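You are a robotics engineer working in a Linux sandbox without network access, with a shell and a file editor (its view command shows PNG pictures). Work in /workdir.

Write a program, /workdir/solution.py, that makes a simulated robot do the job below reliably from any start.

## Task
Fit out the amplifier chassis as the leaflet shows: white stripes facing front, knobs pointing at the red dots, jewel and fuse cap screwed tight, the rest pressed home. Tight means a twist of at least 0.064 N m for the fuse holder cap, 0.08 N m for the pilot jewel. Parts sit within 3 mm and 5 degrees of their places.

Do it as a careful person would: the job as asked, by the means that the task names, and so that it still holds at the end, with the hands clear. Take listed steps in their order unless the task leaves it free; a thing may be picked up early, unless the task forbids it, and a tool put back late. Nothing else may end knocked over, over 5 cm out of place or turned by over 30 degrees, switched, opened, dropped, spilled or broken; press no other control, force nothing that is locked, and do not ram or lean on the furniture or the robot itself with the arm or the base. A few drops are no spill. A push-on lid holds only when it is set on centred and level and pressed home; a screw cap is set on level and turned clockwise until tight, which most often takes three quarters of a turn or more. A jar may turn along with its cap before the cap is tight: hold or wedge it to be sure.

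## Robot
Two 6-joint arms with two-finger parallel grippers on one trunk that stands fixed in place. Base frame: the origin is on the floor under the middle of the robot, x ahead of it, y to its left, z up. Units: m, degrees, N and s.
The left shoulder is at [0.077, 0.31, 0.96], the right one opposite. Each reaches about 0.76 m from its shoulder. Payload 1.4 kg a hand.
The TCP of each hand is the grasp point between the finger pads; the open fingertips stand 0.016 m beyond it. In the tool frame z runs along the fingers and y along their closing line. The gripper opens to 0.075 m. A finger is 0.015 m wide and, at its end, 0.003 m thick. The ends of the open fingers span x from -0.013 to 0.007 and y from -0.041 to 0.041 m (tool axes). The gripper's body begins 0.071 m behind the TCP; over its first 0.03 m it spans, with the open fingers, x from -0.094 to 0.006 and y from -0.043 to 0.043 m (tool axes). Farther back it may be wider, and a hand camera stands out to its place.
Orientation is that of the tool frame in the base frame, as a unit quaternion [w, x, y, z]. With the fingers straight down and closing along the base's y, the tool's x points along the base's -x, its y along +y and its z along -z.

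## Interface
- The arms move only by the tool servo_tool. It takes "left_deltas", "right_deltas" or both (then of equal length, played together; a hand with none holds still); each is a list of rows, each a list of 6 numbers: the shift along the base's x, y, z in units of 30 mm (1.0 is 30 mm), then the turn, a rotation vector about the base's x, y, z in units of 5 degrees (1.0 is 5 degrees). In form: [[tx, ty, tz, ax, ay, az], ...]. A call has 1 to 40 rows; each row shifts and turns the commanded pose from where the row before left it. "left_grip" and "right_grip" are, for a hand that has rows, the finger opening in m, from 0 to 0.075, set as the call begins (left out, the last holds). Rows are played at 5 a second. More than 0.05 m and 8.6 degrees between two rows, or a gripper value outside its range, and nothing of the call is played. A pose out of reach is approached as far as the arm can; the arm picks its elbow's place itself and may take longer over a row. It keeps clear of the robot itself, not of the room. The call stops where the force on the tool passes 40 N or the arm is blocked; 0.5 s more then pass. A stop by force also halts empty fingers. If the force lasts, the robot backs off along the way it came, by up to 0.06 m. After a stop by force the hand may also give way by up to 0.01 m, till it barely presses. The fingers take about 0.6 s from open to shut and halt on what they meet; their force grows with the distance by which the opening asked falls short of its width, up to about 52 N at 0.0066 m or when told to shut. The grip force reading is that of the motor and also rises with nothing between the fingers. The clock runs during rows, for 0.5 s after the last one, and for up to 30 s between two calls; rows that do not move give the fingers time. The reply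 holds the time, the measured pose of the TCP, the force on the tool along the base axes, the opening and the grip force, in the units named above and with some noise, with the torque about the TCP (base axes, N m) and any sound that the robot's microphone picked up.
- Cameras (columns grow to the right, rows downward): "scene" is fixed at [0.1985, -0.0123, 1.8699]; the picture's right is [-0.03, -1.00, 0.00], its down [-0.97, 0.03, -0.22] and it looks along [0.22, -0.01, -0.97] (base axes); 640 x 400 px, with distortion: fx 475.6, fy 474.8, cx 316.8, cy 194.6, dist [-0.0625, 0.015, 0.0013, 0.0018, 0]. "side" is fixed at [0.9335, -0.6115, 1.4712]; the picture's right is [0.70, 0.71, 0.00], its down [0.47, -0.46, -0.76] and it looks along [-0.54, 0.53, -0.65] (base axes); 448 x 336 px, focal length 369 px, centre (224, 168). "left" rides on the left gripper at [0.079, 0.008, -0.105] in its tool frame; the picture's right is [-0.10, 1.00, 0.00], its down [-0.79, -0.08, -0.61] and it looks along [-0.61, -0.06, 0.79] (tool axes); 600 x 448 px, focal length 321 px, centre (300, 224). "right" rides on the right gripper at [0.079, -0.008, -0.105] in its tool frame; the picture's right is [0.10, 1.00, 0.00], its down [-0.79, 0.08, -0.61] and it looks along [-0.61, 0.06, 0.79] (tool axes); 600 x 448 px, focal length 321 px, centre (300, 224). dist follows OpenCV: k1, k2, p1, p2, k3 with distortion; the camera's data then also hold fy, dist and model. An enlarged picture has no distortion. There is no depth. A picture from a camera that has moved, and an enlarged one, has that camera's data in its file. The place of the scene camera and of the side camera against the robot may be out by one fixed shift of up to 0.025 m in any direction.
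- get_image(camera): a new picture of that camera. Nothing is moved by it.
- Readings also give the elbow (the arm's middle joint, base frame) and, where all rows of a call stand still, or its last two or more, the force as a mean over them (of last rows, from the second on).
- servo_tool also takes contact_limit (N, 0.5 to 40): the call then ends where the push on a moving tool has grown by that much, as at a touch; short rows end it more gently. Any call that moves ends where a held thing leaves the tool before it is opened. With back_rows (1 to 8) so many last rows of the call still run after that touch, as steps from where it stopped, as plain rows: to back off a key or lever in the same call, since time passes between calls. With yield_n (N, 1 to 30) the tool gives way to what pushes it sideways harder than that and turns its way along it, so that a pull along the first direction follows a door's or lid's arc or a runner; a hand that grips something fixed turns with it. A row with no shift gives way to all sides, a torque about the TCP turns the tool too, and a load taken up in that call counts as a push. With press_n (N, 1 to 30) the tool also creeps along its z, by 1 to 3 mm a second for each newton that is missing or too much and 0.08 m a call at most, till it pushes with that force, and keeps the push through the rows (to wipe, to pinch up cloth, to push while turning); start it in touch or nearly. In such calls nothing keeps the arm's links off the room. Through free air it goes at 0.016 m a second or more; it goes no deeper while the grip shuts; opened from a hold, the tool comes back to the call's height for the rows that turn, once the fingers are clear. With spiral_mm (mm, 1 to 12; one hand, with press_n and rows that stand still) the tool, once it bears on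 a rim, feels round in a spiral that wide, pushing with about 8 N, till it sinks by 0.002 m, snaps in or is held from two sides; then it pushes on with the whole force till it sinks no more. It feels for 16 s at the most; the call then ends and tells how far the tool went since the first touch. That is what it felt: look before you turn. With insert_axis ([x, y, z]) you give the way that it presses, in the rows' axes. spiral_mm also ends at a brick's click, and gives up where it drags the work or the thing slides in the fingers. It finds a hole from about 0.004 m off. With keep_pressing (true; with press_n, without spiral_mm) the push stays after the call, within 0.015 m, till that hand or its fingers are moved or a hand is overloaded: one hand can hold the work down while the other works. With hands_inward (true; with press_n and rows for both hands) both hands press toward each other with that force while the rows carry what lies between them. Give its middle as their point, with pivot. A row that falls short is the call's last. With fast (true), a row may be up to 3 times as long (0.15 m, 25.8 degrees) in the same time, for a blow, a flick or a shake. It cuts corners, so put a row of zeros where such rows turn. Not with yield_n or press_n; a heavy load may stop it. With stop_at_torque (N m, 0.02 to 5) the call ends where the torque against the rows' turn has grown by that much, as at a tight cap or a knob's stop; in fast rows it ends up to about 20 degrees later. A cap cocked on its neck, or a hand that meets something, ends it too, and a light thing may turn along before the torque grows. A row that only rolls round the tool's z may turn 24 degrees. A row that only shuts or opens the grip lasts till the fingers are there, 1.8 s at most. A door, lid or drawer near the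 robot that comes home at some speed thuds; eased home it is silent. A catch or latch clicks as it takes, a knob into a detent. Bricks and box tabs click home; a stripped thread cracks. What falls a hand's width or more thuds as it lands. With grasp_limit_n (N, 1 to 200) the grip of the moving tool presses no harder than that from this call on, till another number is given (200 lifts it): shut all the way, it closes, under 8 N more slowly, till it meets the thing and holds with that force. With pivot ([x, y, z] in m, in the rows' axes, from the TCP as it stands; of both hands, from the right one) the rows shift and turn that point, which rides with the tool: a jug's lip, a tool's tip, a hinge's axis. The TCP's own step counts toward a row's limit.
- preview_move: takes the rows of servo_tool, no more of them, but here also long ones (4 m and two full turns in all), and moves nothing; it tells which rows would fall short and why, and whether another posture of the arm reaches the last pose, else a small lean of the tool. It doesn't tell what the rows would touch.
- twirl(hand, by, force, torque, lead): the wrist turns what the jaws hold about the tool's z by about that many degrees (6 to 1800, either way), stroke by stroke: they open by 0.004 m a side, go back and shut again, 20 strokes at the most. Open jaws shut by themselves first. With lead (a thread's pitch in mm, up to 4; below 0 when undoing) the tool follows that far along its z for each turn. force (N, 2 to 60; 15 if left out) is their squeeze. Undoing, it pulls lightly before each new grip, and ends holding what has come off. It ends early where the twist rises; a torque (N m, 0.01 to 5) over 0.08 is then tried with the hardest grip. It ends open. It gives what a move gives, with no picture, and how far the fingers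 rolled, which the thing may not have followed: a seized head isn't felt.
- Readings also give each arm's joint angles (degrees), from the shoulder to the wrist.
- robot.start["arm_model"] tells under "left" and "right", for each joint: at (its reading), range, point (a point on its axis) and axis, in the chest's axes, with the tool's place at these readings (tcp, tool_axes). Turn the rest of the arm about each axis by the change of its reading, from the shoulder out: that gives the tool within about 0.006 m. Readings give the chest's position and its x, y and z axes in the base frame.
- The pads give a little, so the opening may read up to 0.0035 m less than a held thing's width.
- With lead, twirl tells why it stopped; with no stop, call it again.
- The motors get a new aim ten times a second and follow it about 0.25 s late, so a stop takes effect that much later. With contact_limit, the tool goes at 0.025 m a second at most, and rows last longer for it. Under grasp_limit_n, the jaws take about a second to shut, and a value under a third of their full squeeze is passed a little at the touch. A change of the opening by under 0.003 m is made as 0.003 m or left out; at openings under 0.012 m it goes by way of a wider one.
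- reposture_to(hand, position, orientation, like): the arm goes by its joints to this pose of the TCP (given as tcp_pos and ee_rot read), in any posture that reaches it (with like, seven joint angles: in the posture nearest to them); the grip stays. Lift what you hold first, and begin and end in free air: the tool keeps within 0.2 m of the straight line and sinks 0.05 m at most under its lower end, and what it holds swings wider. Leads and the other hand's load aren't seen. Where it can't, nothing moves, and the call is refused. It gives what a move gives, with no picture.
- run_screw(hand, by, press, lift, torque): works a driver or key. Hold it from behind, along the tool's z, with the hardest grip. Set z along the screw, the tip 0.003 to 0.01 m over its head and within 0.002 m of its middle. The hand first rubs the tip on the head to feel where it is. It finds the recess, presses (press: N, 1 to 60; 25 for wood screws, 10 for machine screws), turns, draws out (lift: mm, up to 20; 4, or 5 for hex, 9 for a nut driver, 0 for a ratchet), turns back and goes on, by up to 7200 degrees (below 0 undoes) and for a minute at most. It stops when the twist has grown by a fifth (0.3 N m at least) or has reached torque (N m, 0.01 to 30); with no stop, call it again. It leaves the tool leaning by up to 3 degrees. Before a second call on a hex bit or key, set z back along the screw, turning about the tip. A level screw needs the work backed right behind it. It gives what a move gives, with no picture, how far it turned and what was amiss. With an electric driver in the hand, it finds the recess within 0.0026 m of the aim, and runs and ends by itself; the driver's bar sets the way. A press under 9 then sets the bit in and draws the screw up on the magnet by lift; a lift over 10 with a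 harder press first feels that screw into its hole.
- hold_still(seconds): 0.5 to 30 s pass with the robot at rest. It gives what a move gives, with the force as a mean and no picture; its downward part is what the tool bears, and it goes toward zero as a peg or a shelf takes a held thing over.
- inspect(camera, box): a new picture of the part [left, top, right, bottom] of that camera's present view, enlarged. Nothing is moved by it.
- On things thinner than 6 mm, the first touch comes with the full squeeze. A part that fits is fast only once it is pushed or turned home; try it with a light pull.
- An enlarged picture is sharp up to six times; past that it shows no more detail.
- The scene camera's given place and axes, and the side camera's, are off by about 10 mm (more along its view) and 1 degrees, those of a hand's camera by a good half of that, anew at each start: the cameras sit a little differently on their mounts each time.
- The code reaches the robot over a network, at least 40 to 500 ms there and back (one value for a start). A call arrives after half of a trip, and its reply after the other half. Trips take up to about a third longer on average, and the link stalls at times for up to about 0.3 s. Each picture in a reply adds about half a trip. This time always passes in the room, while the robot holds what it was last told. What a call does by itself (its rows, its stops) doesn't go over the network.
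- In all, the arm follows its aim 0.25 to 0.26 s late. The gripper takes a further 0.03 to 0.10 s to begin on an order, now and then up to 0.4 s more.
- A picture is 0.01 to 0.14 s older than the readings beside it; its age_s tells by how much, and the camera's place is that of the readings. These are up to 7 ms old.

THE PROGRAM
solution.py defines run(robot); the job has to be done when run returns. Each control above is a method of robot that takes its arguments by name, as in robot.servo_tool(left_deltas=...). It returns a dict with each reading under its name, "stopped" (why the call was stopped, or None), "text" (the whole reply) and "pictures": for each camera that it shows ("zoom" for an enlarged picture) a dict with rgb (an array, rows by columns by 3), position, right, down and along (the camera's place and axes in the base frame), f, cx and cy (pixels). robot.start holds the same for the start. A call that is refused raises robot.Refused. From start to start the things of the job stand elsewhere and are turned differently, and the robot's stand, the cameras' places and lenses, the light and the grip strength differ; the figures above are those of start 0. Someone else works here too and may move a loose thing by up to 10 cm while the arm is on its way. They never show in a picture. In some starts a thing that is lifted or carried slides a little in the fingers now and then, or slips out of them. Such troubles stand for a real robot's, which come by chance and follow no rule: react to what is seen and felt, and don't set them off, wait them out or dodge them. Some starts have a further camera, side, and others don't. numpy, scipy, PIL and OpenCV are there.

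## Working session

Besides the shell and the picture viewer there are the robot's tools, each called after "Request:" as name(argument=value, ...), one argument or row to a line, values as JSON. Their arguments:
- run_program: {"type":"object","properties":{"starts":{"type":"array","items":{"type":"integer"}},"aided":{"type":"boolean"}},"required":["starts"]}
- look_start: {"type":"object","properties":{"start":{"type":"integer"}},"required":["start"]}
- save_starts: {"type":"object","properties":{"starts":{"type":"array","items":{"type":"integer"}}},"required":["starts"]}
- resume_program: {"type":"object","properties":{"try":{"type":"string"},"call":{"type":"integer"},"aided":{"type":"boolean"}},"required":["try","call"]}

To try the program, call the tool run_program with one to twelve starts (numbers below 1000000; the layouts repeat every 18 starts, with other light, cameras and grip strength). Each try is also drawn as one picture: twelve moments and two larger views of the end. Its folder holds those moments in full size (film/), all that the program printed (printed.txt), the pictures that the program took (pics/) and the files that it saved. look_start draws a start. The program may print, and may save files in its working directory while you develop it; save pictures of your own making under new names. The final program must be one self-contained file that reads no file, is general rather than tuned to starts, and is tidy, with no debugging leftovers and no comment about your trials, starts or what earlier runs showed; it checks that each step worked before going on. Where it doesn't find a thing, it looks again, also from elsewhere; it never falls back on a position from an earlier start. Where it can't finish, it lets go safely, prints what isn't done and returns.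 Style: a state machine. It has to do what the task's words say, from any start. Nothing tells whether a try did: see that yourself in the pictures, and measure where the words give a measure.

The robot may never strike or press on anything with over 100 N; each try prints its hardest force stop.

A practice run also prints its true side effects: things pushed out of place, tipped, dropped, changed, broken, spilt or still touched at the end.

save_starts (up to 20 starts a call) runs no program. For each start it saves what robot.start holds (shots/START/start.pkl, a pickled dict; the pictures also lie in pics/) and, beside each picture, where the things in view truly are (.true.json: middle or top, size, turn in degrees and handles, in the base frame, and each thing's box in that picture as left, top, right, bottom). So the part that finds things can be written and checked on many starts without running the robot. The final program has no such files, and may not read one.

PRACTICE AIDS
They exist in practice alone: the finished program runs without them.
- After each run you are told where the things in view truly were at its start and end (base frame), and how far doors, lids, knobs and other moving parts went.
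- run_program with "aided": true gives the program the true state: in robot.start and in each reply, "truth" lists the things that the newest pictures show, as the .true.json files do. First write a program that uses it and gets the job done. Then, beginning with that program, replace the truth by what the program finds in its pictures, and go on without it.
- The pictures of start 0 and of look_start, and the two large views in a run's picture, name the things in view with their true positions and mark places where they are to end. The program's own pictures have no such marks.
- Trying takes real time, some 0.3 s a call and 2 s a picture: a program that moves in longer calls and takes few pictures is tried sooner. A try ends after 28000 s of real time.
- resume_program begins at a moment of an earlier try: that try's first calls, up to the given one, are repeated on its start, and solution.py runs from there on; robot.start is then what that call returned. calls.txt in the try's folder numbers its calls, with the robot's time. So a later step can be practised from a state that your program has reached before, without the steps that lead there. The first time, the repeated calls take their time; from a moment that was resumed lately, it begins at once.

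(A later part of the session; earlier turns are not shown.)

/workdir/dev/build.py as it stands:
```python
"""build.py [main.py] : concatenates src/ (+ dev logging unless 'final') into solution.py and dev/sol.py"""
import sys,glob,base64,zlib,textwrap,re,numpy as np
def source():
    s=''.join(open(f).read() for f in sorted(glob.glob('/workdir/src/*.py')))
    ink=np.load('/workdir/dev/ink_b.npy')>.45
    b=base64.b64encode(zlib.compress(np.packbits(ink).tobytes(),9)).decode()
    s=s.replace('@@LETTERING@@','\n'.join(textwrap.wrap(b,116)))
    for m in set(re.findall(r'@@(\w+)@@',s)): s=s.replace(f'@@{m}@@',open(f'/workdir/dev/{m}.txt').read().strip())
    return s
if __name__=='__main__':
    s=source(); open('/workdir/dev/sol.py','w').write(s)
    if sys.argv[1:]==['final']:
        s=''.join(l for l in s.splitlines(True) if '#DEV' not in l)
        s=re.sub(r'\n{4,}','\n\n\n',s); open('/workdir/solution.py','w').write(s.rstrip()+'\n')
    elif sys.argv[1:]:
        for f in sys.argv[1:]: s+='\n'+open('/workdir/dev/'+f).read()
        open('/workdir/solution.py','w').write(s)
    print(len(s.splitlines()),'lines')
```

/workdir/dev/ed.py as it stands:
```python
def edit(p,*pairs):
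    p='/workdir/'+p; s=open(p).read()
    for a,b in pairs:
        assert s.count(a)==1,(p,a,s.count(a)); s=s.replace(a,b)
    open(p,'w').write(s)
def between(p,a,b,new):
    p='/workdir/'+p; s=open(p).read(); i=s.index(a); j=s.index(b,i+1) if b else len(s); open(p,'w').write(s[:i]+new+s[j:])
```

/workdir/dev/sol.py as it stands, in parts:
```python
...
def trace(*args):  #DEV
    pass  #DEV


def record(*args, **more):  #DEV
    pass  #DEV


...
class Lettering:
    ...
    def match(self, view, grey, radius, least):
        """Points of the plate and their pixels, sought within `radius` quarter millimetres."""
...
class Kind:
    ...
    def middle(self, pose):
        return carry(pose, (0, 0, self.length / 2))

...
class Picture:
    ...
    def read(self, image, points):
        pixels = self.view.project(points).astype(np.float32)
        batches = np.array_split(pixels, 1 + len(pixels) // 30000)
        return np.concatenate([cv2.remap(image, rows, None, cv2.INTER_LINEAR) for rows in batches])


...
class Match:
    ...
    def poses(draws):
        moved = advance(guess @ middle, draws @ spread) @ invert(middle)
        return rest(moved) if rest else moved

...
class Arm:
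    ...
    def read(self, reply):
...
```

```bash
cd /workdir; cat src/70_job.py
```

```text
# ---------------------------------------------------------------------------------------------
# The job
# ---------------------------------------------------------------------------------------------

TOLERANCE = 2.8 * DEG
THREAD = 1120 * DEG  # a little more than it takes; the rest is lost as the part slips in the fingers
PATIENCE = 200  # steps for one socket


class Job:
    """The state machine: each state is a method that does one step, checks it and returns the next state."""

    def __init__(self, robot):
        self.robot, self.lettering, self.bench = robot, Lettering(), Bench()
        self.scene, self.arms = FixedCamera(robot, "scene"), [Arm(robot, side) for side in SIDES]
        self.grasps = {kind: Grasps.of(kind) for kind in COUNTS}
        self.setbacks = (Trouble, robot.Refused, ValueError, LookupError, cv2.error)  # the last: a search with nothing to go on
        self.calibrated = False
        self.plan = None
        self.hold = None  # set while fingers are at a part
        self.unseen = None  # places that are yet to be searched for a lost part

    @property
    def socket(self):
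        """The socket that is next in the leaflet."""
        return next((socket for socket in self.bench.sockets if not socket.done), None)

    def run(self):
        state, socket, steps = self.calibrate, None, 0
        while self.socket and steps < PATIENCE:
            steps, socket = steps + 1 if self.socket is socket else 0, self.socket
            trace(f"== {state.__name__} {socket.kind.name} #{self.robot.n} t={self.robot.t:.0f}")  #DEV
            try:
                state = state()
            except self.setbacks as trouble:  #DEV
                trace(f"!! {type(trouble).__name__} {trouble} #{self.robot.n}", "" if isinstance(trouble, Trouble) else __import__("traceback").format_exc())  #DEV
                state, steps = self.recover, steps + 3  #DEV
            except self.setbacks:
                state, steps = self.recover, steps + 3
            if not self.hold and self.heed_pops():
                state = self.survey
        self.finish()

    def heed_pops(self):
        """Tells whether a part was heard to come loose; the one nearest to the hand is then to be fastened anew."""
        filled, heard = [socket for socket in reversed(self.bench.sockets) if socket.part], False
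        for arm in self.arms:
            while arm.pops and filled:
                place, heard = arm.pops.pop(), True
                nearest = min(filled, key=lambda socket: length(place - (socket.x, socket.y)))
                nearest.fast = nearest.done = False
        return heard

    # Moving and looking

    def other(self, arm):
        return self.arms[1 - self.arms.index(arm)]

    def obstacles(self, arm):
        return self.bench.solids() + self.other(arm).solids()

    def park(self, arm):
        if not arm.parked:
            arm.move(arm.rest, self.obstacles(arm))
            arm.regain()

    def park_both(self):
        """Parks both arms; if one is in the other's way, that one goes first."""
        for arm in self.arms:
            with suppress(Trouble):
                self.park(arm)
        for arm in self.arms:
            self.park(arm)

    def reach(self, arm, tool, opening):
        """Brings the fingers to a little way before a pose."""
        self.park(self.other(arm))
        arm.move(arm.model.motor_angles(tool @ shift(z=-STANDOFF)), self.obstacles(arm), opening=opening)

    def vantage(self, arms, points, toward, distances=(.2, .36)):
        """Takes one of these arms to where its camera sees the points, if possible from the direction `toward`."""
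        target, solids = points.mean(0), self.bench.solids()
        for farther in (0, .15):
            options = []
            for arm in arms:
                q, eyes = arm.outlooks(target, np.add(distances, farther), solids + self.other(arm).solids(.07), count=12000)
                costs = length(unit(eyes - target) - toward) ** 2 + .08 * np.abs(q - arm.q).max(1)
                balls = self.other(arm).balls(self.other(arm).q)
                for index in np.argsort(costs)[:60]:
                    options.append((costs[index] + 1.5 * hidden(points, eyes[index], solids, balls).mean(), arm, q[index]))
            trace("  vantage", len(options), round(min([9] + [option[0] for option in options]), 2))  #DEV
            for _, arm, q in sorted(options, key=lambda option: option[0])[:20:4]:
                with suppress(Trouble):
                    arm.move(q, self.obstacles(arm))
                    return arm
        raise Trouble("no place to look from")

    def take_bearings(self, arm):
        """Corrects an arm's model by the lettering, as far as its camera sees that."""
        view = arm.camera.shoot(self.lettering.points)
        before = arm.tool  #DEV
        arm.sight(view, self.lettering.refine(view, (.005, .02), False))
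        trace(f"  bearings {arm.side} {len(arm.model.sightings)}", (gap(before, arm.tool) / np.repeat([MM, DEG], 3)).round(1))  #DEV

    def picture(self, camera, view):
        balls = [carry_balls(arm.tool, np.vstack([finger_balls(arm.width), KNUCKLES])) if arm.camera is camera
                 else arm.balls(arm.q) for arm in self.arms]
        return Picture(view, camera.white, np.vstack(balls))

    def close_up(self, camera, kind, pose):
        return self.picture(camera, camera.shoot(np.vstack([solid.corners(.012) for solid in kind.solids(pose)])))

    def study(self, part, camera):
        """Fits a loose part anew with one more close picture; tells where that one alone has it, if anywhere."""
        kind, picture = part.kind, self.close_up(camera, part.kind, part.pose)
        part.pictures = part.pictures[-1:] + [picture]
        match = self.bench.refit(part, part.pictures)
        record("refit", kind, part.pose, match, part.pictures)  #DEV
        seen = fit(kind, match.pose, np.diag([1.5 * MM] * 3 + [1.5 * DEG] * 3), [picture], self.bench.solids(part), rounds=3)
        record("seen", kind, match.pose, seen, [picture])  #DEV
        if plausible(seen):
            part.pose = match.pose
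            return seen.pose
        if seen.share > .4:
            self.bench.doubt(part)
        return part.pose

    def study_held(self, *observers):
        """Corrects the hold by what the camera of that hand, and perhaps that of the other, shows of the part.

        If that agrees poorly, the part may have slid down between the fingers, and is sought lower too.
        """
        hold, kind, solids = self.hold, self.hold.part.kind, self.bench.solids(self.hold.part)
        hold.centre()
        spread = np.diag([3 * MM, .6 * MM, 3 * MM, 1.5 * DEG, 5 * DEG, 1.5 * DEG]) @ np.kron(np.eye(2), hold.arm.tool[:3, :3].T)
        if kind is KNOB:
            spread = np.vstack([spread, np.r_[0, 0, 0, 3 * DEG * hold.pose[:3, 2]]])
        options = []
        for slid in (0, HOVER / 2, HOVER):
            pictures = [self.close_up(arm.camera, kind, shift(z=-slid) @ hold.pose) for arm in (hold.arm, *observers)]
            match = fit(kind, shift(z=-slid) @ hold.pose, spread, pictures, solids, colour=30, rounds=5)
            record("held", kind, hold.pose, match, pictures, spread=spread, tool=hold.arm.tool, solids=solids)  #DEV
            options.append((match.edges - .04 * bool(slid), match, pictures))
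            if options[0][0] > .16 or self.socket.holds(hold.pose):
                break
        _, match, pictures = max(options, key=lambda option: option[0])
        if sharp(match):
            hold.tool = invert(match.pose) @ hold.arm.tool
            if kind is SHIELD and not self.socket.holds(match.pose) and wrong_way_round(match.pose, pictures, solids):
                hold.tool = invert(kind.flipped(match.pose)) @ hold.arm.tool
                raise Trouble("the shield is held upside down")

    def study_stripe(self):
        """Corrects the hold by a small turn, if the camera of that hand shows the stripe a little off."""
        hold, kind, solids = self.hold, self.hold.part.kind, self.bench.solids(self.hold.part)
        picture = self.close_up(hold.arm.camera, kind, hold.pose)
        match = fit(kind, hold.pose, np.diag([2 * MM] * 3 + [1.5 * DEG] * 2 + [0]), [picture], solids, colour=30, rounds=5)
        record("stripe", kind, hold.pose, match, [picture], solids=solids)  #DEV
        stripe = stripe_turn(kind, match.pose, picture, solids)
        if sharp(match) and stripe and abs(stripe) < 12 * DEG:
            hold.tool = turn(2, -stripe) @ hold.tool

    def release(self):
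        self.hold.let_go(self.bench.solids(self.hold.part))
        self.hold = None

    def grip_in_socket(self, angle, force=200):
        """Takes hold of the part in the socket to turn it by an angle; tells how much of that one stroke does."""
        part = self.socket.part
        hold, stroke = plan_stroke(self.arms, self.grasps[part.kind], self.socket, angle, self.bench)
        trace(f"  stroke {stroke / DEG:.0f} of {angle / DEG:.0f} {hold.arm.side} slant {np.degrees(np.arccos(-hold.tool[2, 2])):.0f}", (hold.tool[:3, 3] / MM).round())  #DEV
        self.reach(hold.arm, part.pose @ hold.tool, hold.opening(part.pose, self.bench.solids(part)))
        self.hold = hold
        hold.close_in(part.pose, force)
        return stroke

    def calibrate_arm(self, arm):
        """Looks at the lettering from postures that differ as much as they can."""
        middle, visited = np.array([-.03, 0, 0]), []
        while len(arm.model.sightings) < 9:
            if len(visited) > 15:
                raise Trouble("a hand's camera does not find the chassis")
            count = len(arm.model.sightings)
            solids = [LEAFLET.moved(shift(x=-.02)), Solid.box((-300, -700, -58), (250, 700, 65 if count else 90))]
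            distances, aside = ((.18, .36), (12 * DEG, 24 * DEG)) if count else ((.27, .36), (5 * DEG, 12 * DEG))
            q, eyes = arm.outlooks(middle, distances, solids, aside)
            steepness = unit(eyes - middle)[:, 2]
            apart = np.array([length((q - other) * (1, 1, 1, 1, 1, .6)) for other in visited or [arm.rest]])
            if count:
                merits = np.minimum(apart.min(0), .05 + .3 * count) - .25 * apart[-1] - (steepness < .35)
            else:
                merits = np.minimum(apart.min(0), .4) + 2 * steepness - .2 * np.abs(q[:, 4:]).sum(1)
            visited.append(q[np.argmax(merits)])
            arm.move(visited[-1], solids)
            before = arm.tool  #DEV
            view = arm.camera.shoot(self.lettering.points) if count else arm.camera.take(arm.camera.whole.centre, 1.05)
            found = self.lettering.refine(view, (.015, .05)) if count else None
            arm.sight(view, found or self.lettering.locate(view, .3, np.arange(-8, 9, 4) * DEG, [.92, 1, 1.08], (.03, .1)))
            trace(f"  cal {arm.side} {len(arm.model.sightings)}", (visited[-1] / DEG).round(), (gap(before, arm.tool) / np.repeat([MM, DEG], 3)).round(1))  #DEV
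        arm.move(arm.rest, solids)

    # The states

    def calibrate(self):
        """Ties the scene camera and both arms to the chassis."""
        for arm in self.arms:
            arm.follow([arm.rest])
        if not self.scene.register(self.lettering):
            raise Trouble("the scene camera does not find the chassis")
        base = self.scene.robot_base()
        for arm in self.arms:
            arm.model = ArmModel(base @ arm.origin, arm.model.nominal_mount)
            self.calibrate_arm(arm)
            base[:3, 3] += (arm.model.base - arm.model.nominal_base)[:3, 3]
        self.calibrated = True
        return self.survey

    def survey(self):
        """Sees from above where the loose parts are now."""
        self.park_both()
        view = self.scene.map(TRAY, (-.3, -.62), (.16, .62), 1000)
        drift = self.lettering.drift(view)
        if drift is not None:
            self.scene.pose, view = invert(drift) @ self.scene.pose, view.at(invert(drift) @ view.pose)
            for known in (self.bench, *(arm.model for arm in self.arms)):
                known.reframe(invert(drift))
        picture = self.picture(self.scene, view)
        self.bench.find_trays(picture)
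        self.bench.update(picture)
        self.bench.find_clutter(picture)
        return self.inspect if self.socket.part else self.choose

    def choose(self):
        """Plans how to bring a part to the socket."""
        kind = self.socket.kind
        for part in self.bench.loose(kind):
            if part.pose is not None and not part.pictures and self.study(part, self.scene) is None:
                return self.survey
        parts = [part for part in self.bench.loose(kind) if part.pose is not None]
        if not parts or any(part.handled for part in self.bench.lost(kind)):
            return self.look_around
        for part in parts:
            if self.socket.holds(part.pose):
                self.socket.take(part, part.pose)
                return self.inspect
        self.plan = plan_carry(self.arms, self.grasps[kind], parts, self.socket, self.bench)
        return self.pick if self.plan and self.plan.cost < RISKY else self.drag

    def look_around(self):
        """Seeks a lost part with a hand's camera, first in the places that the scene camera does not see."""
        if self.unseen is None or not len(self.unseen):
            first, self.unseen = self.unseen is None, self.bench.places()
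            self.bench.ghosts = self.bench.ghosts if first else []
            view = self.scene.outline()
            blind = hidden(self.unseen, view.eye, self.bench.solids()) | ~view.shows(self.scene.raw_pixels(self.unseen), 8)
            self.unseen = self.unseen[blind] if first and blind.any() else self.unseen
        near = length(self.unseen[:, None] - self.unseen) < .09
        near = near[np.argmax(near.sum(1))]
        points, self.unseen = self.unseen[near], self.unseen[~near]
        self.park_both()
        arm = self.vantage(self.arms, points, UP, (.25, .42))
        picture = self.picture(arm.camera, arm.camera.take(arm.camera.whole.centre, 1.05))
        view = picture.view
        self.unseen = self.unseen[~view.shows(view.project(self.unseen), 40) | (length(self.unseen - view.eye) > .45)
                                  | hidden(self.unseen, view.eye, self.bench.solids(), picture.balls)]
        for part in self.bench.lost(self.socket.kind):
            match = self.bench.search(part, picture)
            record("search", part.kind, None, match, [picture])  #DEV
            if match:
                part.moved(match.pose)
                self.study(part, arm.camera)
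        return self.choose

    def drag(self):
        """Pulls a part that the fingers can hardly get round out of its corner, if a closer look shows no better way."""
        kind = self.socket.kind
        part = self.plan.hold.part if self.plan else next(part for part in self.bench.loose(kind) if part.pose is not None)
        if len(part.pictures) < 2:
            self.study(part, self.vantage(self.arms, kind.middle(part.pose)[None] + UP * 1.2 * kind.radius, UP).camera)
            return self.choose
        drag = plan_drag(self.arms, self.grasps[kind], part, self.bench)
        if self.plan and (not drag or drag[0] > self.plan.cost):
            return self.pick
        if not drag:
            self.bench.doubt(part)
            return self.survey
        _, arm, tool, pull = drag
        self.reach(arm, tool, 0)
        try:
            slack = arm.approach(tool, tool[:3, 2], (.036, .023, .011, 0))
            arm.settle(tool)
            arm.glide(shift(*pull) @ tool, .03, slack)
        finally:
            part.moved(None)
            arm.glide(arm.tool @ shift(z=-STANDOFF))
        return self.survey

    def pick(self):
        """Takes the part up, if a look from the hand shows it to be where the plan has it."""
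        hold = self.plan.hold
        arm, part, planned = hold.arm, hold.part, hold.part.pose
        opening = hold.opening(planned, self.bench.solids(part))
        self.reach(arm, planned @ hold.tool, opening)
        pose = self.study(part, arm.camera)
        if pose is None:
            return self.survey
        change = gap(planned @ hold.tool, part.pose @ hold.tool)
        if length(change[:3]) > 5 * MM or length(change[3:]) > 7 * DEG:
            return self.choose
        self.hold = hold
        part.moved(part.pose)
        hold.close_in(pose)
        x, _, z = (invert(pose @ hold.tool) @ arm.tool)[:3, 3]
        hold.tool = hold.tool @ shift(x, 0, z)
        part.taken_from, part.pose, part.failures, self.unseen = part.pose, None, [], None
        if not hold.lift(LIFT):
            part.moved(part.taken_from)
            raise Trouble("the part stayed behind")
        return self.seat if self.plan.direct else self.put_down

    def put_down(self):
        """Sets the part down, to take it anew."""
        hold, target = self.hold, self.plan.target
        rim = lowered(hold.part.kind, target, self.bench.floors)
        hold.carry_to(shift(z=LIFT) @ target, self.obstacles(hold.arm))
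        hold.part.moved(target)
        if rim[2, 3] > target[2, 3] + 3 * MM:
            hold.feel(rim, OFFSETS[0])
            hold.sink(target)
        else:
            hold.arm.approach(target @ hold.tool, -UP, (.02, .011, .004, 0, -.002))
        self.release()
        return self.survey

    def seat(self):
        """Puts the part into its socket, under the eye of the other hand."""
        hold, socket, seat = self.hold, self.socket, self.plan.target
        arm, hover = hold.arm, shift(z=socket.rim - socket.free + HOVER)
        hold.carry_to(hover @ seat, self.obstacles(arm))
        side = unit(arm.tool[:3, 1] * (1, 1, 0))
        side *= np.sign(side @ (self.other(arm).model.base - seat)[:3, 3])
        points = carry(hold.pose, [(0, 0, z) for z in np.linspace(0, socket.kind.length, 6)])
        observer = self.vantage([self.other(arm)], points, unit(side + .45 * UP), (.22, .42))
        self.take_bearings(observer)
        for offsets in OFFSETS:
            self.study_held(observer)
            seat = plan_release(hold, socket, self.bench.solids())
            if seat is None:
                raise Trouble("the part can't go in as it is held")
            arm.move(hold.angles(hover @ seat), self.obstacles(arm), hold.load)
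            hold.feel(shift(z=socket.rim - socket.free) @ seat, offsets)
            trace("  felt", (hold.pose[:3, 3] - seat[:3, 3] * (1, 1, 0)).round(4) / MM)  #DEV
            drop = socket.rim - hold.pose[2, 3]
            if drop > -MM and np.hypot(*(hold.pose - seat)[:2, 3]) < 5 * MM + np.clip(drop / 2, 0, 3 * MM):
                hold.sink(seat)
            self.study_held(observer)
            if socket.holds(hold.pose):
                break
            if not hold.lift(socket.rim + HOVER - hold.pose[2, 3]):
                return self.leave
        else:
            raise Trouble("the part does not go in")
        socket.take(hold.part, hold.pose)
        aligned = socket.kind is not KNOB or abs(heading(hold.pose)) < 8 * DEG
        if socket.kind in (*STRIPES, *THREADED, FUSE) or hold.slant > 60 * DEG or not aligned:
            self.release()
        return self.inspect if socket.kind in STRIPES else self.screw if socket.kind in THREADED else self.fasten

    def leave(self):
        """Lets go of a part that is stuck at the socket or has slipped out there, to see what became of it."""
        self.socket.take(self.hold.part, self.hold.pose)
        self.hold.part.failures.append(self.hold.arm.tool)
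        self.release()
        return self.survey

    def inspect(self):
        """Looks from the front how the part sits in its socket."""
        socket, part, kind = self.socket, self.socket.part, self.socket.kind
        points = carry(socket.pose(socket.home), [(-kind.radius - MM, 0, z) for z in np.linspace(.012, min(kind.length, .035), 3)])
        arm = self.vantage(self.arms, points, unit(np.array([-1, 0, 2 if kind is KNOB else .7])))
        self.take_bearings(arm)
        picture, solids = self.close_up(arm.camera, kind, part.pose), self.bench.solids(part)
        spread = np.diag([.3 * MM, .3 * MM, 2.5 * MM, 1.5 * DEG, 1.5 * DEG, 8 * DEG if kind is KNOB else 0])
        spread[3:5, :3] = np.cross(spread[3:5, 3:], UP * kind.length / 2)  # it tilts about its foot
        match = fit(kind, part.pose, spread, [picture], solids, colour=30, rounds=5)
        record("seated", kind, part.pose, match, [picture], solids=solids)  #DEV
        if part.failures:
            on_rim = socket.pose(socket.rim) @ turn(2, heading(part.pose))
            on_rim = fit(kind, on_rim, np.diag([4 * MM, 4 * MM, MM, DEG, DEG, 0]), [picture], solids, colour=30, rounds=5)
            record("on rim", kind, part.pose, on_rim, [picture], solids=solids)  #DEV
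            match = on_rim if on_rim.edges > match.edges + .04 else match
        if len(part.failures) > (3 if sharp(match) and socket.holds(match.pose) else 0):
            socket.part, socket.fast, part.failures = None, False, []
            part.moved(match.pose if sharp(match) else None)
            return self.survey
        angle = heading(match.pose) if kind is KNOB else 0
        if kind in STRIPES:
            stripe = stripe_turn(kind, match.pose, picture, solids)
            angle = 140 * DEG if stripe is None else wrap(heading(match.pose) + stripe)
        trace(f"  angle {angle / DEG:.1f}")  #DEV
        part.pose = socket.pose((match.pose[2, 3] + socket.home) / 2) @ turn(2, angle)
        socket.fast &= match.pose[2, 3] < socket.home + (1.5 if kind in THREADED else 2.2) * MM
        socket.angle, last = angle, socket.angle
        if socket.fast and (abs(angle) < TOLERANCE or kind is not CAPACITOR or abs(angle - last) < .5 * DEG):
            return self.tick_off
        return self.screw if kind in THREADED else self.fasten

    def fasten(self):
        """Turns the part to face the right way or, if it was seen to need little of that, also presses it home."""
        socket, part = self.socket, self.socket.part
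        angle = -heading(part.pose) if socket.kind in KEYED else 0
        stroke = angle if self.hold else self.grip_in_socket(angle)
        self.hold.twist(stroke)
        if abs(angle - stroke) < DEG and (socket.kind is KNOB or socket.kind in (RECTIFIER, POWER) and abs(angle) < 8 * DEG):
            study = self.study_held if socket.kind is KNOB else self.study_stripe
            study()  # the part may have rolled as the fingers shut
            part.pose = part.pose @ turn(2, heading(self.hold.pose) - heading(part.pose))
            angle = stroke = -heading(part.pose)
            trace(f"  held off {angle / DEG:.1f}")  #DEV
            self.hold.twist(stroke)
        if socket.kind is FUSE:
            self.hold.press([12])
            socket.fast = True
        elif not socket.fast and abs(angle) < 8 * DEG and abs(angle - stroke) < DEG:
            socket.fast = self.hold.press() or self.hold.stays_put()
            if not socket.fast:
                part.failures.append(self.hold.arm.tool)
        self.release()
        return self.tick_off if socket.fast and socket.kind not in (*KEYED, FUSE) else self.inspect

    def screw(self):
        """Turns the part clockwise, stroke by stroke, down its whole thread and on till it stands the twist."""
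        socket, pose = self.socket, self.socket.part.pose
        stroke = self.grip_in_socket(-THREAD, SCREW_GRIP)
        hold, at, tries = self.hold, 0, 0
        while not socket.fast and tries < 4:
            if at or socket.screwed >= THREAD:
                hold.arm.grip(hold.opening(pose, self.bench.solids(hold.part)))
                hold.swing(pose, at, 0)
                hold.arm.grip(0, SCREW_GRIP)
            if not hold.gripping:
                raise Trouble("the fingers missed the part")
            if socket.screwed < THREAD:
                at = max(stroke, socket.screwed - THREAD - DEG)
                hold.swing(pose, 0, at, 2)
                socket.screwed -= at
            else:
                socket.fast, tries = hold.resists(pose, stroke), tries + 1
                at = stroke / 2 + wrap(heading(hold.pose) - heading(pose) - stroke / 2)
            trace(f"    screwed {socket.screwed / DEG:.0f} M", hold.arm.reply[hold.arm.side + "_wrist_torque"], (hold.pose[:3, 3] - pose[:3, 3]).round(4) / MM)  #DEV
        if not socket.fast:
            hold.part.failures.append(hold.arm.tool)
        self.release()
        return self.inspect

    def tick_off(self):
        self.socket.done, self.bench.ghosts, self.unseen = True, [], None
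        return self.survey

    def recover(self):
        """Gets the hands clear after a step has gone wrong; a part that is still held is put down."""
        hold = self.hold
        if not self.calibrated:
            return self.calibrate
        if hold:
            with suppress(Trouble):
                self.park(self.other(hold.arm))
        if hold and hold.part.pose is None:
            socket = self.socket
            x, y, z = socket.kind.middle(hold.pose) - UP * socket.kind.length / 2
            over = np.hypot(x - socket.x, y - socket.y) < .02
            if hold.loaded and (hold.lift(max(.025, over * (socket.rim + HOVER - z))) or not over):
                target = plan_release(hold, None, self.bench.solids())
                self.plan = Plan(hold, hold.part.taken_from if target is None else target)
                return self.put_down
            if over:
                return self.leave
        if hold:
            self.release()
        for arm in self.arms:
            if not arm.route(arm.rest, self.obstacles(arm)):
                arm.glide(shift(z=.03) @ arm.tool)
        return self.survey

    def finish(self):
        """Leaves the hands empty and clear, and tells what is not done."""
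        state = self.recover
        for _ in range(6):
            try:
                state = state()
                if state not in (self.recover, self.put_down, self.leave):
                    self.park_both()
                    break
            except self.setbacks:
                state = self.recover
        if self.hold:
            with suppress(self.setbacks):
                self.hold.arm.play([np.r_[-.01 * UP, 0, 0, 0]] * 40, contact_limit=8)
            with suppress(self.setbacks):
                self.release()
        undone = [socket.kind.name for socket in self.bench.sockets if not socket.done or abs(socket.angle) > 5 * DEG]
        print("Not done: " + ", ".join(undone) if undone else "The chassis is fitted out.")


def run(robot):
    Job(robot).run()
```

```bash
cd /workdir; grep -n "def put_downs" -A42 src/60_plan.py | cut -c1-140; grep -n "def plan_carry" -A62 src/60_plan.py | cut -c1-140
```

```text
91:def put_downs(kind, solids):
92-    """Poses in front of the chassis to put a part down in, which of them are alike, and the cost of the table's edge."""
93-    spots = shift(*np.array([(x, y, TABLE) for x in (-.2, -.16) for y in np.arange(-.15, .16, .05)]).T)
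94-    tilts = KNOB_STANCES[:2] if kind is KNOB else turn(1, [90 * DEG])
95-    poses = (spun(spots, 30)[:, :, None] @ tilts @ shift(z=-kind.length / 2)).reshape(-1, 4, 4)
96-    poses, groups = lowered(kind, poses, []), np.arange(len(poses))
97-    if kind in (*SMALL, SHIELD):
98-        standing = spun(spots, 20).reshape(-1, 4, 4)
99-        alike = np.arange(len(standing)) // (1 if kind is KNOB else 18)
100-        poses, groups = np.concatenate([poses, standing]), np.r_[groups, len(groups) + alike]
101-    free = clearance(carry_balls(poses, kind.balls), [solid for solid in solids if solid is not TABLE_TOP]) > .015
102-    return poses[free], groups[free], .4 * (kind.middle(poses[free])[:, 0] < -.18)
103-
104-
105-def rate_seats(arm, grasps, socket, solids, step=10):
106-    """The poses in which a part can go into the socket, and their cost with each grasp."""
107-    seats = spun(socket.pose(socket.free), step)
108-    costs = grasps.rate(arm, seats, solids, socket.rim - socket.free + .02) + grasps.push_costs(socket, 75 * DEG)
109-    return seats, costs + np.abs(heading(seats))[:, None] * (1.5 if socket.kind is KNOB else 0)
110-
111-
112-def rate_picks(arm, grasps, part, bench):
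113-    """The turns of a resting part about its axis that make no difference, and the cost of each grasp at them."""
114-    spins = np.eye(4)[None]
115-    if part.kind is not KNOB:
116-        spins = spun(turn(2, np.arctan2(-part.pose[2, 1], -part.pose[2, 0])), 10)
117-    poses = part.pose @ spins
118-    costs = grasps.rate(arm, poses, bench.solids(part), LIFT) + grasps.failure_costs(poses, part.failures)
119-    rows, columns = np.nonzero(np.isfinite(costs))
120-    fingers = carry_balls(poses[rows] @ grasps.tools[columns], finger_balls(grasps.widths[columns] + 10 * MM))
121-    neighbours = [solid for other in bench.loose() if other is not part for solid in other.solids]
122-    costs[rows, columns] += np.exp(-np.maximum(clearance(fingers, neighbours), 0) / (4 * MM))
123-    return spins, costs
124-
125-
126-def plan_carry(arms, grasps, parts, socket, bench):
127-    """The best plan for one of the parts, if there is any.
128-
129-    Where no one grasp is good at both ends, it leads to a put-down from which the rest is easier.
130-    """
131-    solids = bench.solids()
132-    picks = [[rate_picks(arm, grasps, part, bench) for arm in arms] for part in parts]
133-    starts = np.array([[costs for _, costs in row] for row in picks])
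126:def plan_carry(arms, grasps, parts, socket, bench):
127-    """The best plan for one of the parts, if there is any.
128-
129-    Where no one grasp is good at both ends, it leads to a put-down from which the rest is easier.
130-    """
131-    solids = bench.solids()
132-    picks = [[rate_picks(arm, grasps, part, bench) for arm in arms] for part in parts]
133-    starts = np.array([[costs for _, costs in row] for row in picks])
134-    seats = [rate_seats(arm, grasps, socket, solids) for arm in arms]
135-    targets, table = seats[0][0], np.array([costs for _, costs in seats])
136-    goals = len(targets)
137-    if (starts.min(2) + table.min(1)).min() > PUT_DOWN + 1:
138-        stations, groups, edge = put_downs(socket.kind, solids)
139-        costs = np.array([grasps.rate(arm, stations, solids, LIFT) for arm in arms])
140-        targets, direct = np.concatenate([targets, stations]), table
141-        for _ in range(2):
142-            onward = np.full(groups.max(initial=0) + 1, np.inf)
143-            np.minimum.at(onward, groups, (costs + table.min(1)[:, None]).min((0, 2)))
144-            table = np.concatenate([direct, costs + (onward[groups] + edge)[:, None] + PUT_DOWN], 1)
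145-    totals = starts + table.min(1)[:, None]
146-    if not np.isfinite(totals.min()):
147-        return None
148-    which, side, spin, grasp = np.unravel_index(np.argmin(totals), totals.shape)
149-    target, cost, spin = np.argmin(table[side, :, grasp]), starts[which, side, spin, grasp], picks[which][side][0][spin]
150-    trace("plan", socket.kind.name, (socket.kind.middle(parts[which].pose) / MM).round(), arms[side].side, "slant", round(np.degrees(np.
151-    hold = Hold(arms[side], parts[which], spin @ grasps.tools[grasp], grasps.widths[grasp])
152-    return Plan(hold, targets[target] @ invert(spin), target < goals, cost)
153-
154-
155-def plan_release(hold, socket, solids):
156-    """The best pose in the socket for a part as it is held, if any; without a socket, the best put-down."""
157-    spin = np.eye(4) if hold.part.kind is KNOB else turn(2, np.arctan2(hold.tool[1, 2], hold.tool[0, 2]))
158-    grasp = Grasps((invert(spin) @ hold.tool)[None], np.array([hold.width]), np.zeros(1))
159-    if socket:
160-        poses, costs = rate_seats(hold.arm, grasp, socket, solids, 2)
161-        costs += 3 * np.abs(heading(poses @ invert(hold.pose @ spin)))[:, None]
162-    else:
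163-        poses, _, edge = put_downs(hold.part.kind, solids)
164-        costs = grasp.rate(hold.arm, poses, solids, LIFT) + edge[:, None]
165-    return poses[np.argmin(costs)] @ invert(spin) if np.isfinite(costs).any() else None
166-
167-
168-def plan_stroke(arms, grasps, socket, angle, bench):
169-    """How to hold the part in a socket to press it and turn it by an angle, and how much of that one stroke does."""
170-    part, step, options = socket.part, 5, []
171-    poses, solids = spun(part.pose, step), bench.solids(part)
172-    for arm in arms:
173-        costs = grasps.rate(arm, poses, solids) + grasps.push_costs(socket, 50 * DEG)
174-        worst = costs + grasps.failure_costs(poses, part.failures)
175-        if part.kind is KNOB:
176-            worst[1:] = np.inf
177-        for count in range(1 + min(int(np.ceil(abs(angle) / DEG / step)), 36)):
178-            worst = np.maximum(worst, np.roll(costs, -int(np.sign(angle)) * count, 0))
179-            spin, grasp = np.unravel_index(np.argmin(worst), worst.shape)
180-            done = min(count * step * DEG, abs(angle))
181-            if np.isfinite(worst.min()) and (done or not angle):
182-                hold = Hold(arm, part, turn(2, spin * step * DEG) @ grasps.tools[grasp], grasps.widths[grasp])
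183-                strokes = min(abs(angle), 2 * np.pi) / done if done else 0
184-                options.append((worst.min() + 1.2 * strokes, hold, np.sign(angle) * done))
185-    if not options:
186-        raise Trouble("no way to take hold of it in its socket")
187-    return min(options, key=lambda option: option[0])[1:]
188-
```

```bash
cd /workdir; python3 - <<'E'
import re,glob,collections
for f in sorted(glob.glob('runs/05[23]_start*/trace.txt'))+sorted(glob.glob('runs/04[2]_start*/trace.txt')):
    L=open(f).read().split('\n')
    for i,l in enumerate(L):
        if l.startswith('== put_down'):
            # first "seen" after
            for m in L[i:i+60]:
                g=re.match(r'\s+seen (.*?) \[\s*(\S+)\s+(\S+)\s+(\S+)\s*\] ax \[\s*(\S+)\s+(\S+)\s+(\S+)\s*\] (e\S+)',m)
                if g:
                    if abs(float(g[5]))>.8: print(f[5:18],l[12:34],'|',g[1],g[2],g[3],g[5],g[6],g[8])
                    break
E
```

```text
052_start172/ preamp tube #469 t=717 | preamp tube -202.9 -2.6 -0.85 0.52 e0.30
052_start172/ preamp tube #534 t=820 | preamp tube -160.1 -51.3 -0.87 0.49 e0.37
052_start172/ tube shield #775 t=122 | tube shield -159.7 -102.2 -0.86 -0.5 e0.22
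052_start173/ preamp tube #542 t=977 | preamp tube -161.3 152.1 -0.86 -0.51 e0.33
052_start179/ preamp tube #489 t=794 | preamp tube -155.8 53.3 -1. 0.01 e0.36
052_start179/ tube shield #673 t=110 | tube shield -158. 0.5 -1. 0.01 e0.17
052_start179/ tube shield #711 t=116 | tube shield -158.2 2.8 -1. -0.01 e0.17
052_start182/ preamp tube #443 t=624 | preamp tube -151.4 138. -0.86 -0.51 e0.33
052_start183/ preamp tube #475 t=765 | preamp tube -160.2 -150.2 -0.87 0.5 e0.42
052_start183/ tube shield #685 t=113 | tube shield -203.5 -143.8 -0.86 -0.51 e0.25
052_start183/ pilot jewel #929 t=153 | pilot jewel -158.3 -151.3 -0.85 -0.53 e0.41
042_start160/ rectifier tube #68 t=1 | rectifier tube -204.5 -56.7 -0.86 -0.5 e0.34
042_start160/ preamp tube #443 t=647 | preamp tube -208.9 -49.1 -0.86 0.5 e0.33
042_start161/ rectifier tube #66 t=1 | rectifier tube -209.8 55.2 -0.87 -0.5 e0.39
042_start161/ preamp tube #411 t=574 | preamp tube -211.7 98.9 -0.87 0.5 e0.38
042_start161/ preamp tube #474 t=670 | preamp tube -207.6 52.4 -0.88 0.48 e0.42
042_start161/ tube shield #628 t=904 | tube shield -173.4 -2.4 -1. 0.03 e0.18
042_start162/ rectifier tube #65 t=1 | rectifier tube -210.7 -96.4 -0.88 -0.48 e0.37
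042_start163/ power tube #241 t=378 | power tube -206.7 52.9 -0.87 0.49 e0.34
042_start164/ preamp tube #417 t=683 | preamp tube -208.7 103.4 -0.87 0.5 e0.36
042_start165/ preamp tube #426 t=762 | preamp tube -209.4 -148.7 -0.87 0.49 e0.35
042_start165/ tube shield #649 t=117 | tube shield -202.4 -165.6 -0.88 -0.48 e0.17
042_start166/ power tube #210 t=325 | power tube -195. 28.3 -0.89 0.45 e0.37
042_start166/ preamp tube #381 t=586 | preamp tube -211.3 -99.4 -0.86 -0.5 e0.38
042_start166/ preamp tube #446 t=690 | preamp tube -216.9 -13. -0.87 0.5 e0.34
042_start167/ preamp tube #367 t=532 | preamp tube -211.5 0.8 -0.87 0.49 e0.32
042_start168/ preamp tube #546 t=718 | preamp tube -211.2 -100.9 -0.87 0.48 e0.35
042_start170/ power tube #208 t=336 | power tube -208.5 -51.8 -0.86 0.51 e0.48
042_start171/ power tube #242 t=413 | power tube -209. -0.5 -0.85 0.52 e0.28
```

```bash
cd /workdir/dev; export OMP_NUM_THREADS=1 OPENBLAS_NUM_THREADS=1; python3 - <<'E'
from ed import edit
edit('src/60_plan.py',
('''    """Poses in front of the chassis to put a part down in, which of them are alike, and the cost of the table's edge."""
''','''    """Poses in front of the chassis to put a part down in, which of them are alike, and what speaks against each."""
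'''),
('''    return poses[free], groups[free], .4 * (kind.middle(poses[free])[:, 0] < -.18)
''','''    at_edge, end_hidden = kind.middle(poses)[:, 0] < -.18, np.abs(poses[:, 0, 2]) > .95
    return poses[free], groups[free], (.4 * at_edge + .6 * end_hidden)[free]
'''),
('stations, groups, edge = put_downs','stations, groups, drawbacks = put_downs'),
('(onward[groups] + edge)','(onward[groups] + drawbacks)'),
('poses, _, edge = put_downs','poses, _, drawbacks = put_downs'),
('LIFT) + edge[:, None]','LIFT) + drawbacks[:, None]'),
)
E
cd /workdir; python3 dev/build.py log.py; cd dev; (time python3 mock.py 35 0 19 20 21 22 23 24 25 > /tmp/m1.txt 2>&1) 2>/tmp/t1 & (cd /workdir/dev; python3 mock.py 26 27 28 29 30 31 32 33 34 > /tmp/m2.txt 2>&1); wait; tail -12 /tmp/m1.txt | cut -c1-200; tail -12 /tmp/m2.txt | cut -c1-200
```

```text
2659 lines
35 done 17 t=1865 calls 1004 cpu 50 calibrate:78 survey:143 choose:5 pick:272 put_down:60 seat:726 inspect:48 fasten:290 tick_off:0 screw:234
0 done 17 t=1856 calls 992 cpu 49 calibrate:76 survey:129 choose:5 pick:263 put_down:47 seat:732 inspect:54 fasten:313 tick_off:0 screw:227
19 done 17 t=1843 calls 981 cpu 49 calibrate:75 survey:133 choose:5 pick:259 put_down:50 seat:731 inspect:51 fasten:297 tick_off:0 screw:232
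20 done 17 t=1837 calls 984 cpu 52 calibrate:78 survey:134 choose:3 pick:262 seat:725 inspect:48 fasten:296 tick_off:0 put_down:48 screw:234
21 done 17 t=1889 calls 1003 cpu 65 calibrate:72 survey:155 choose:9 pick:293 put_down:72 seat:729 inspect:54 fasten:249 tick_off:0 drag:20 screw:225
22 done 17 t=1827 calls 966 cpu 53 calibrate:76 survey:128 choose:5 pick:252 seat:729 inspect:53 fasten:310 tick_off:0 put_down:39 screw:225
23 done 17 t=1833 calls 966 cpu 55 calibrate:76 survey:147 choose:4 pick:267 seat:726 inspect:56 fasten:274 tick_off:0 put_down:49 screw:225
24 done 17 t=1830 calls 966 cpu 54 calibrate:82 survey:141 choose:2 pick:277 put_down:65 seat:729 inspect:49 fasten:254 tick_off:0 screw:221
25 done 17 t=1829 calls 961 cpu 49 calibrate:76 survey:135 choose:7 pick:265 put_down:52 seat:725 inspect:52 fasten:283 tick_off:0 screw:226
26 done 17 t=1810 calls 955 cpu 50 calibrate:76 survey:143 choose:3 pick:264 seat:727 inspect:50 fasten:263 tick_off:0 put_down:48 screw:225
27 done 17 t=1855 calls 993 cpu 47 calibrate:75 survey:132 choose:4 pick:261 put_down:55 seat:728 inspect:55 fasten:306 tick_off:0 screw:229
28 done 17 t=1980 calls 1056 cpu 68 calibrate:76 survey:173 choose:4 pick:318 put_down:98 seat:726 inspect:55 fasten:276 tick_off:0 drag:19 screw:225
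29 done 17 t=1842 calls 981 cpu 52 calibrate:78 survey:142 choose:6 pick:269 seat:734 inspect:44 fasten:265 tick_off:0 put_down:59 screw:236
30 done 17 t=1799 calls 964 cpu 50 calibrate:78 survey:115 choose:5 pick:235 seat:727 inspect:50 fasten:323 tick_off:0 put_down:23 screw:234
31 done 17 t=1809 calls 950 cpu 54 calibrate:76 survey:140 choose:5 pick:263 put_down:48 seat:727 inspect:46 fasten:269 tick_off:0 screw:225
32 done 17 t=1870 calls 994 cpu 57 calibrate:76 survey:152 choose:4 pick:296 put_down:73 seat:716 inspect:54 fasten:264 tick_off:0 screw:225
33 done 17 t=1770 calls 934 cpu 48 calibrate:76 survey:130 choose:7 pick:256 put_down:36 seat:720 inspect:48 fasten:264 tick_off:0 screw:224
34 done 17 t=1827 calls 966 cpu 48 calibrate:76 survey:138 choose:1 pick:264 put_down:48 seat:724 inspect:56 fasten:284 tick_off:0 screw:226
```

```bash
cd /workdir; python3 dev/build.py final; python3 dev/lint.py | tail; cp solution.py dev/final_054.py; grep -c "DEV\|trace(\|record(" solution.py
```

```text
2554 lines
unused arg place read
unused arg place read
dev? 57 return skew * np.arctan2(sine, (np.trace(matrix[:3, :3]) - 1) / 2) / max(sine, 1e-12)
1
```

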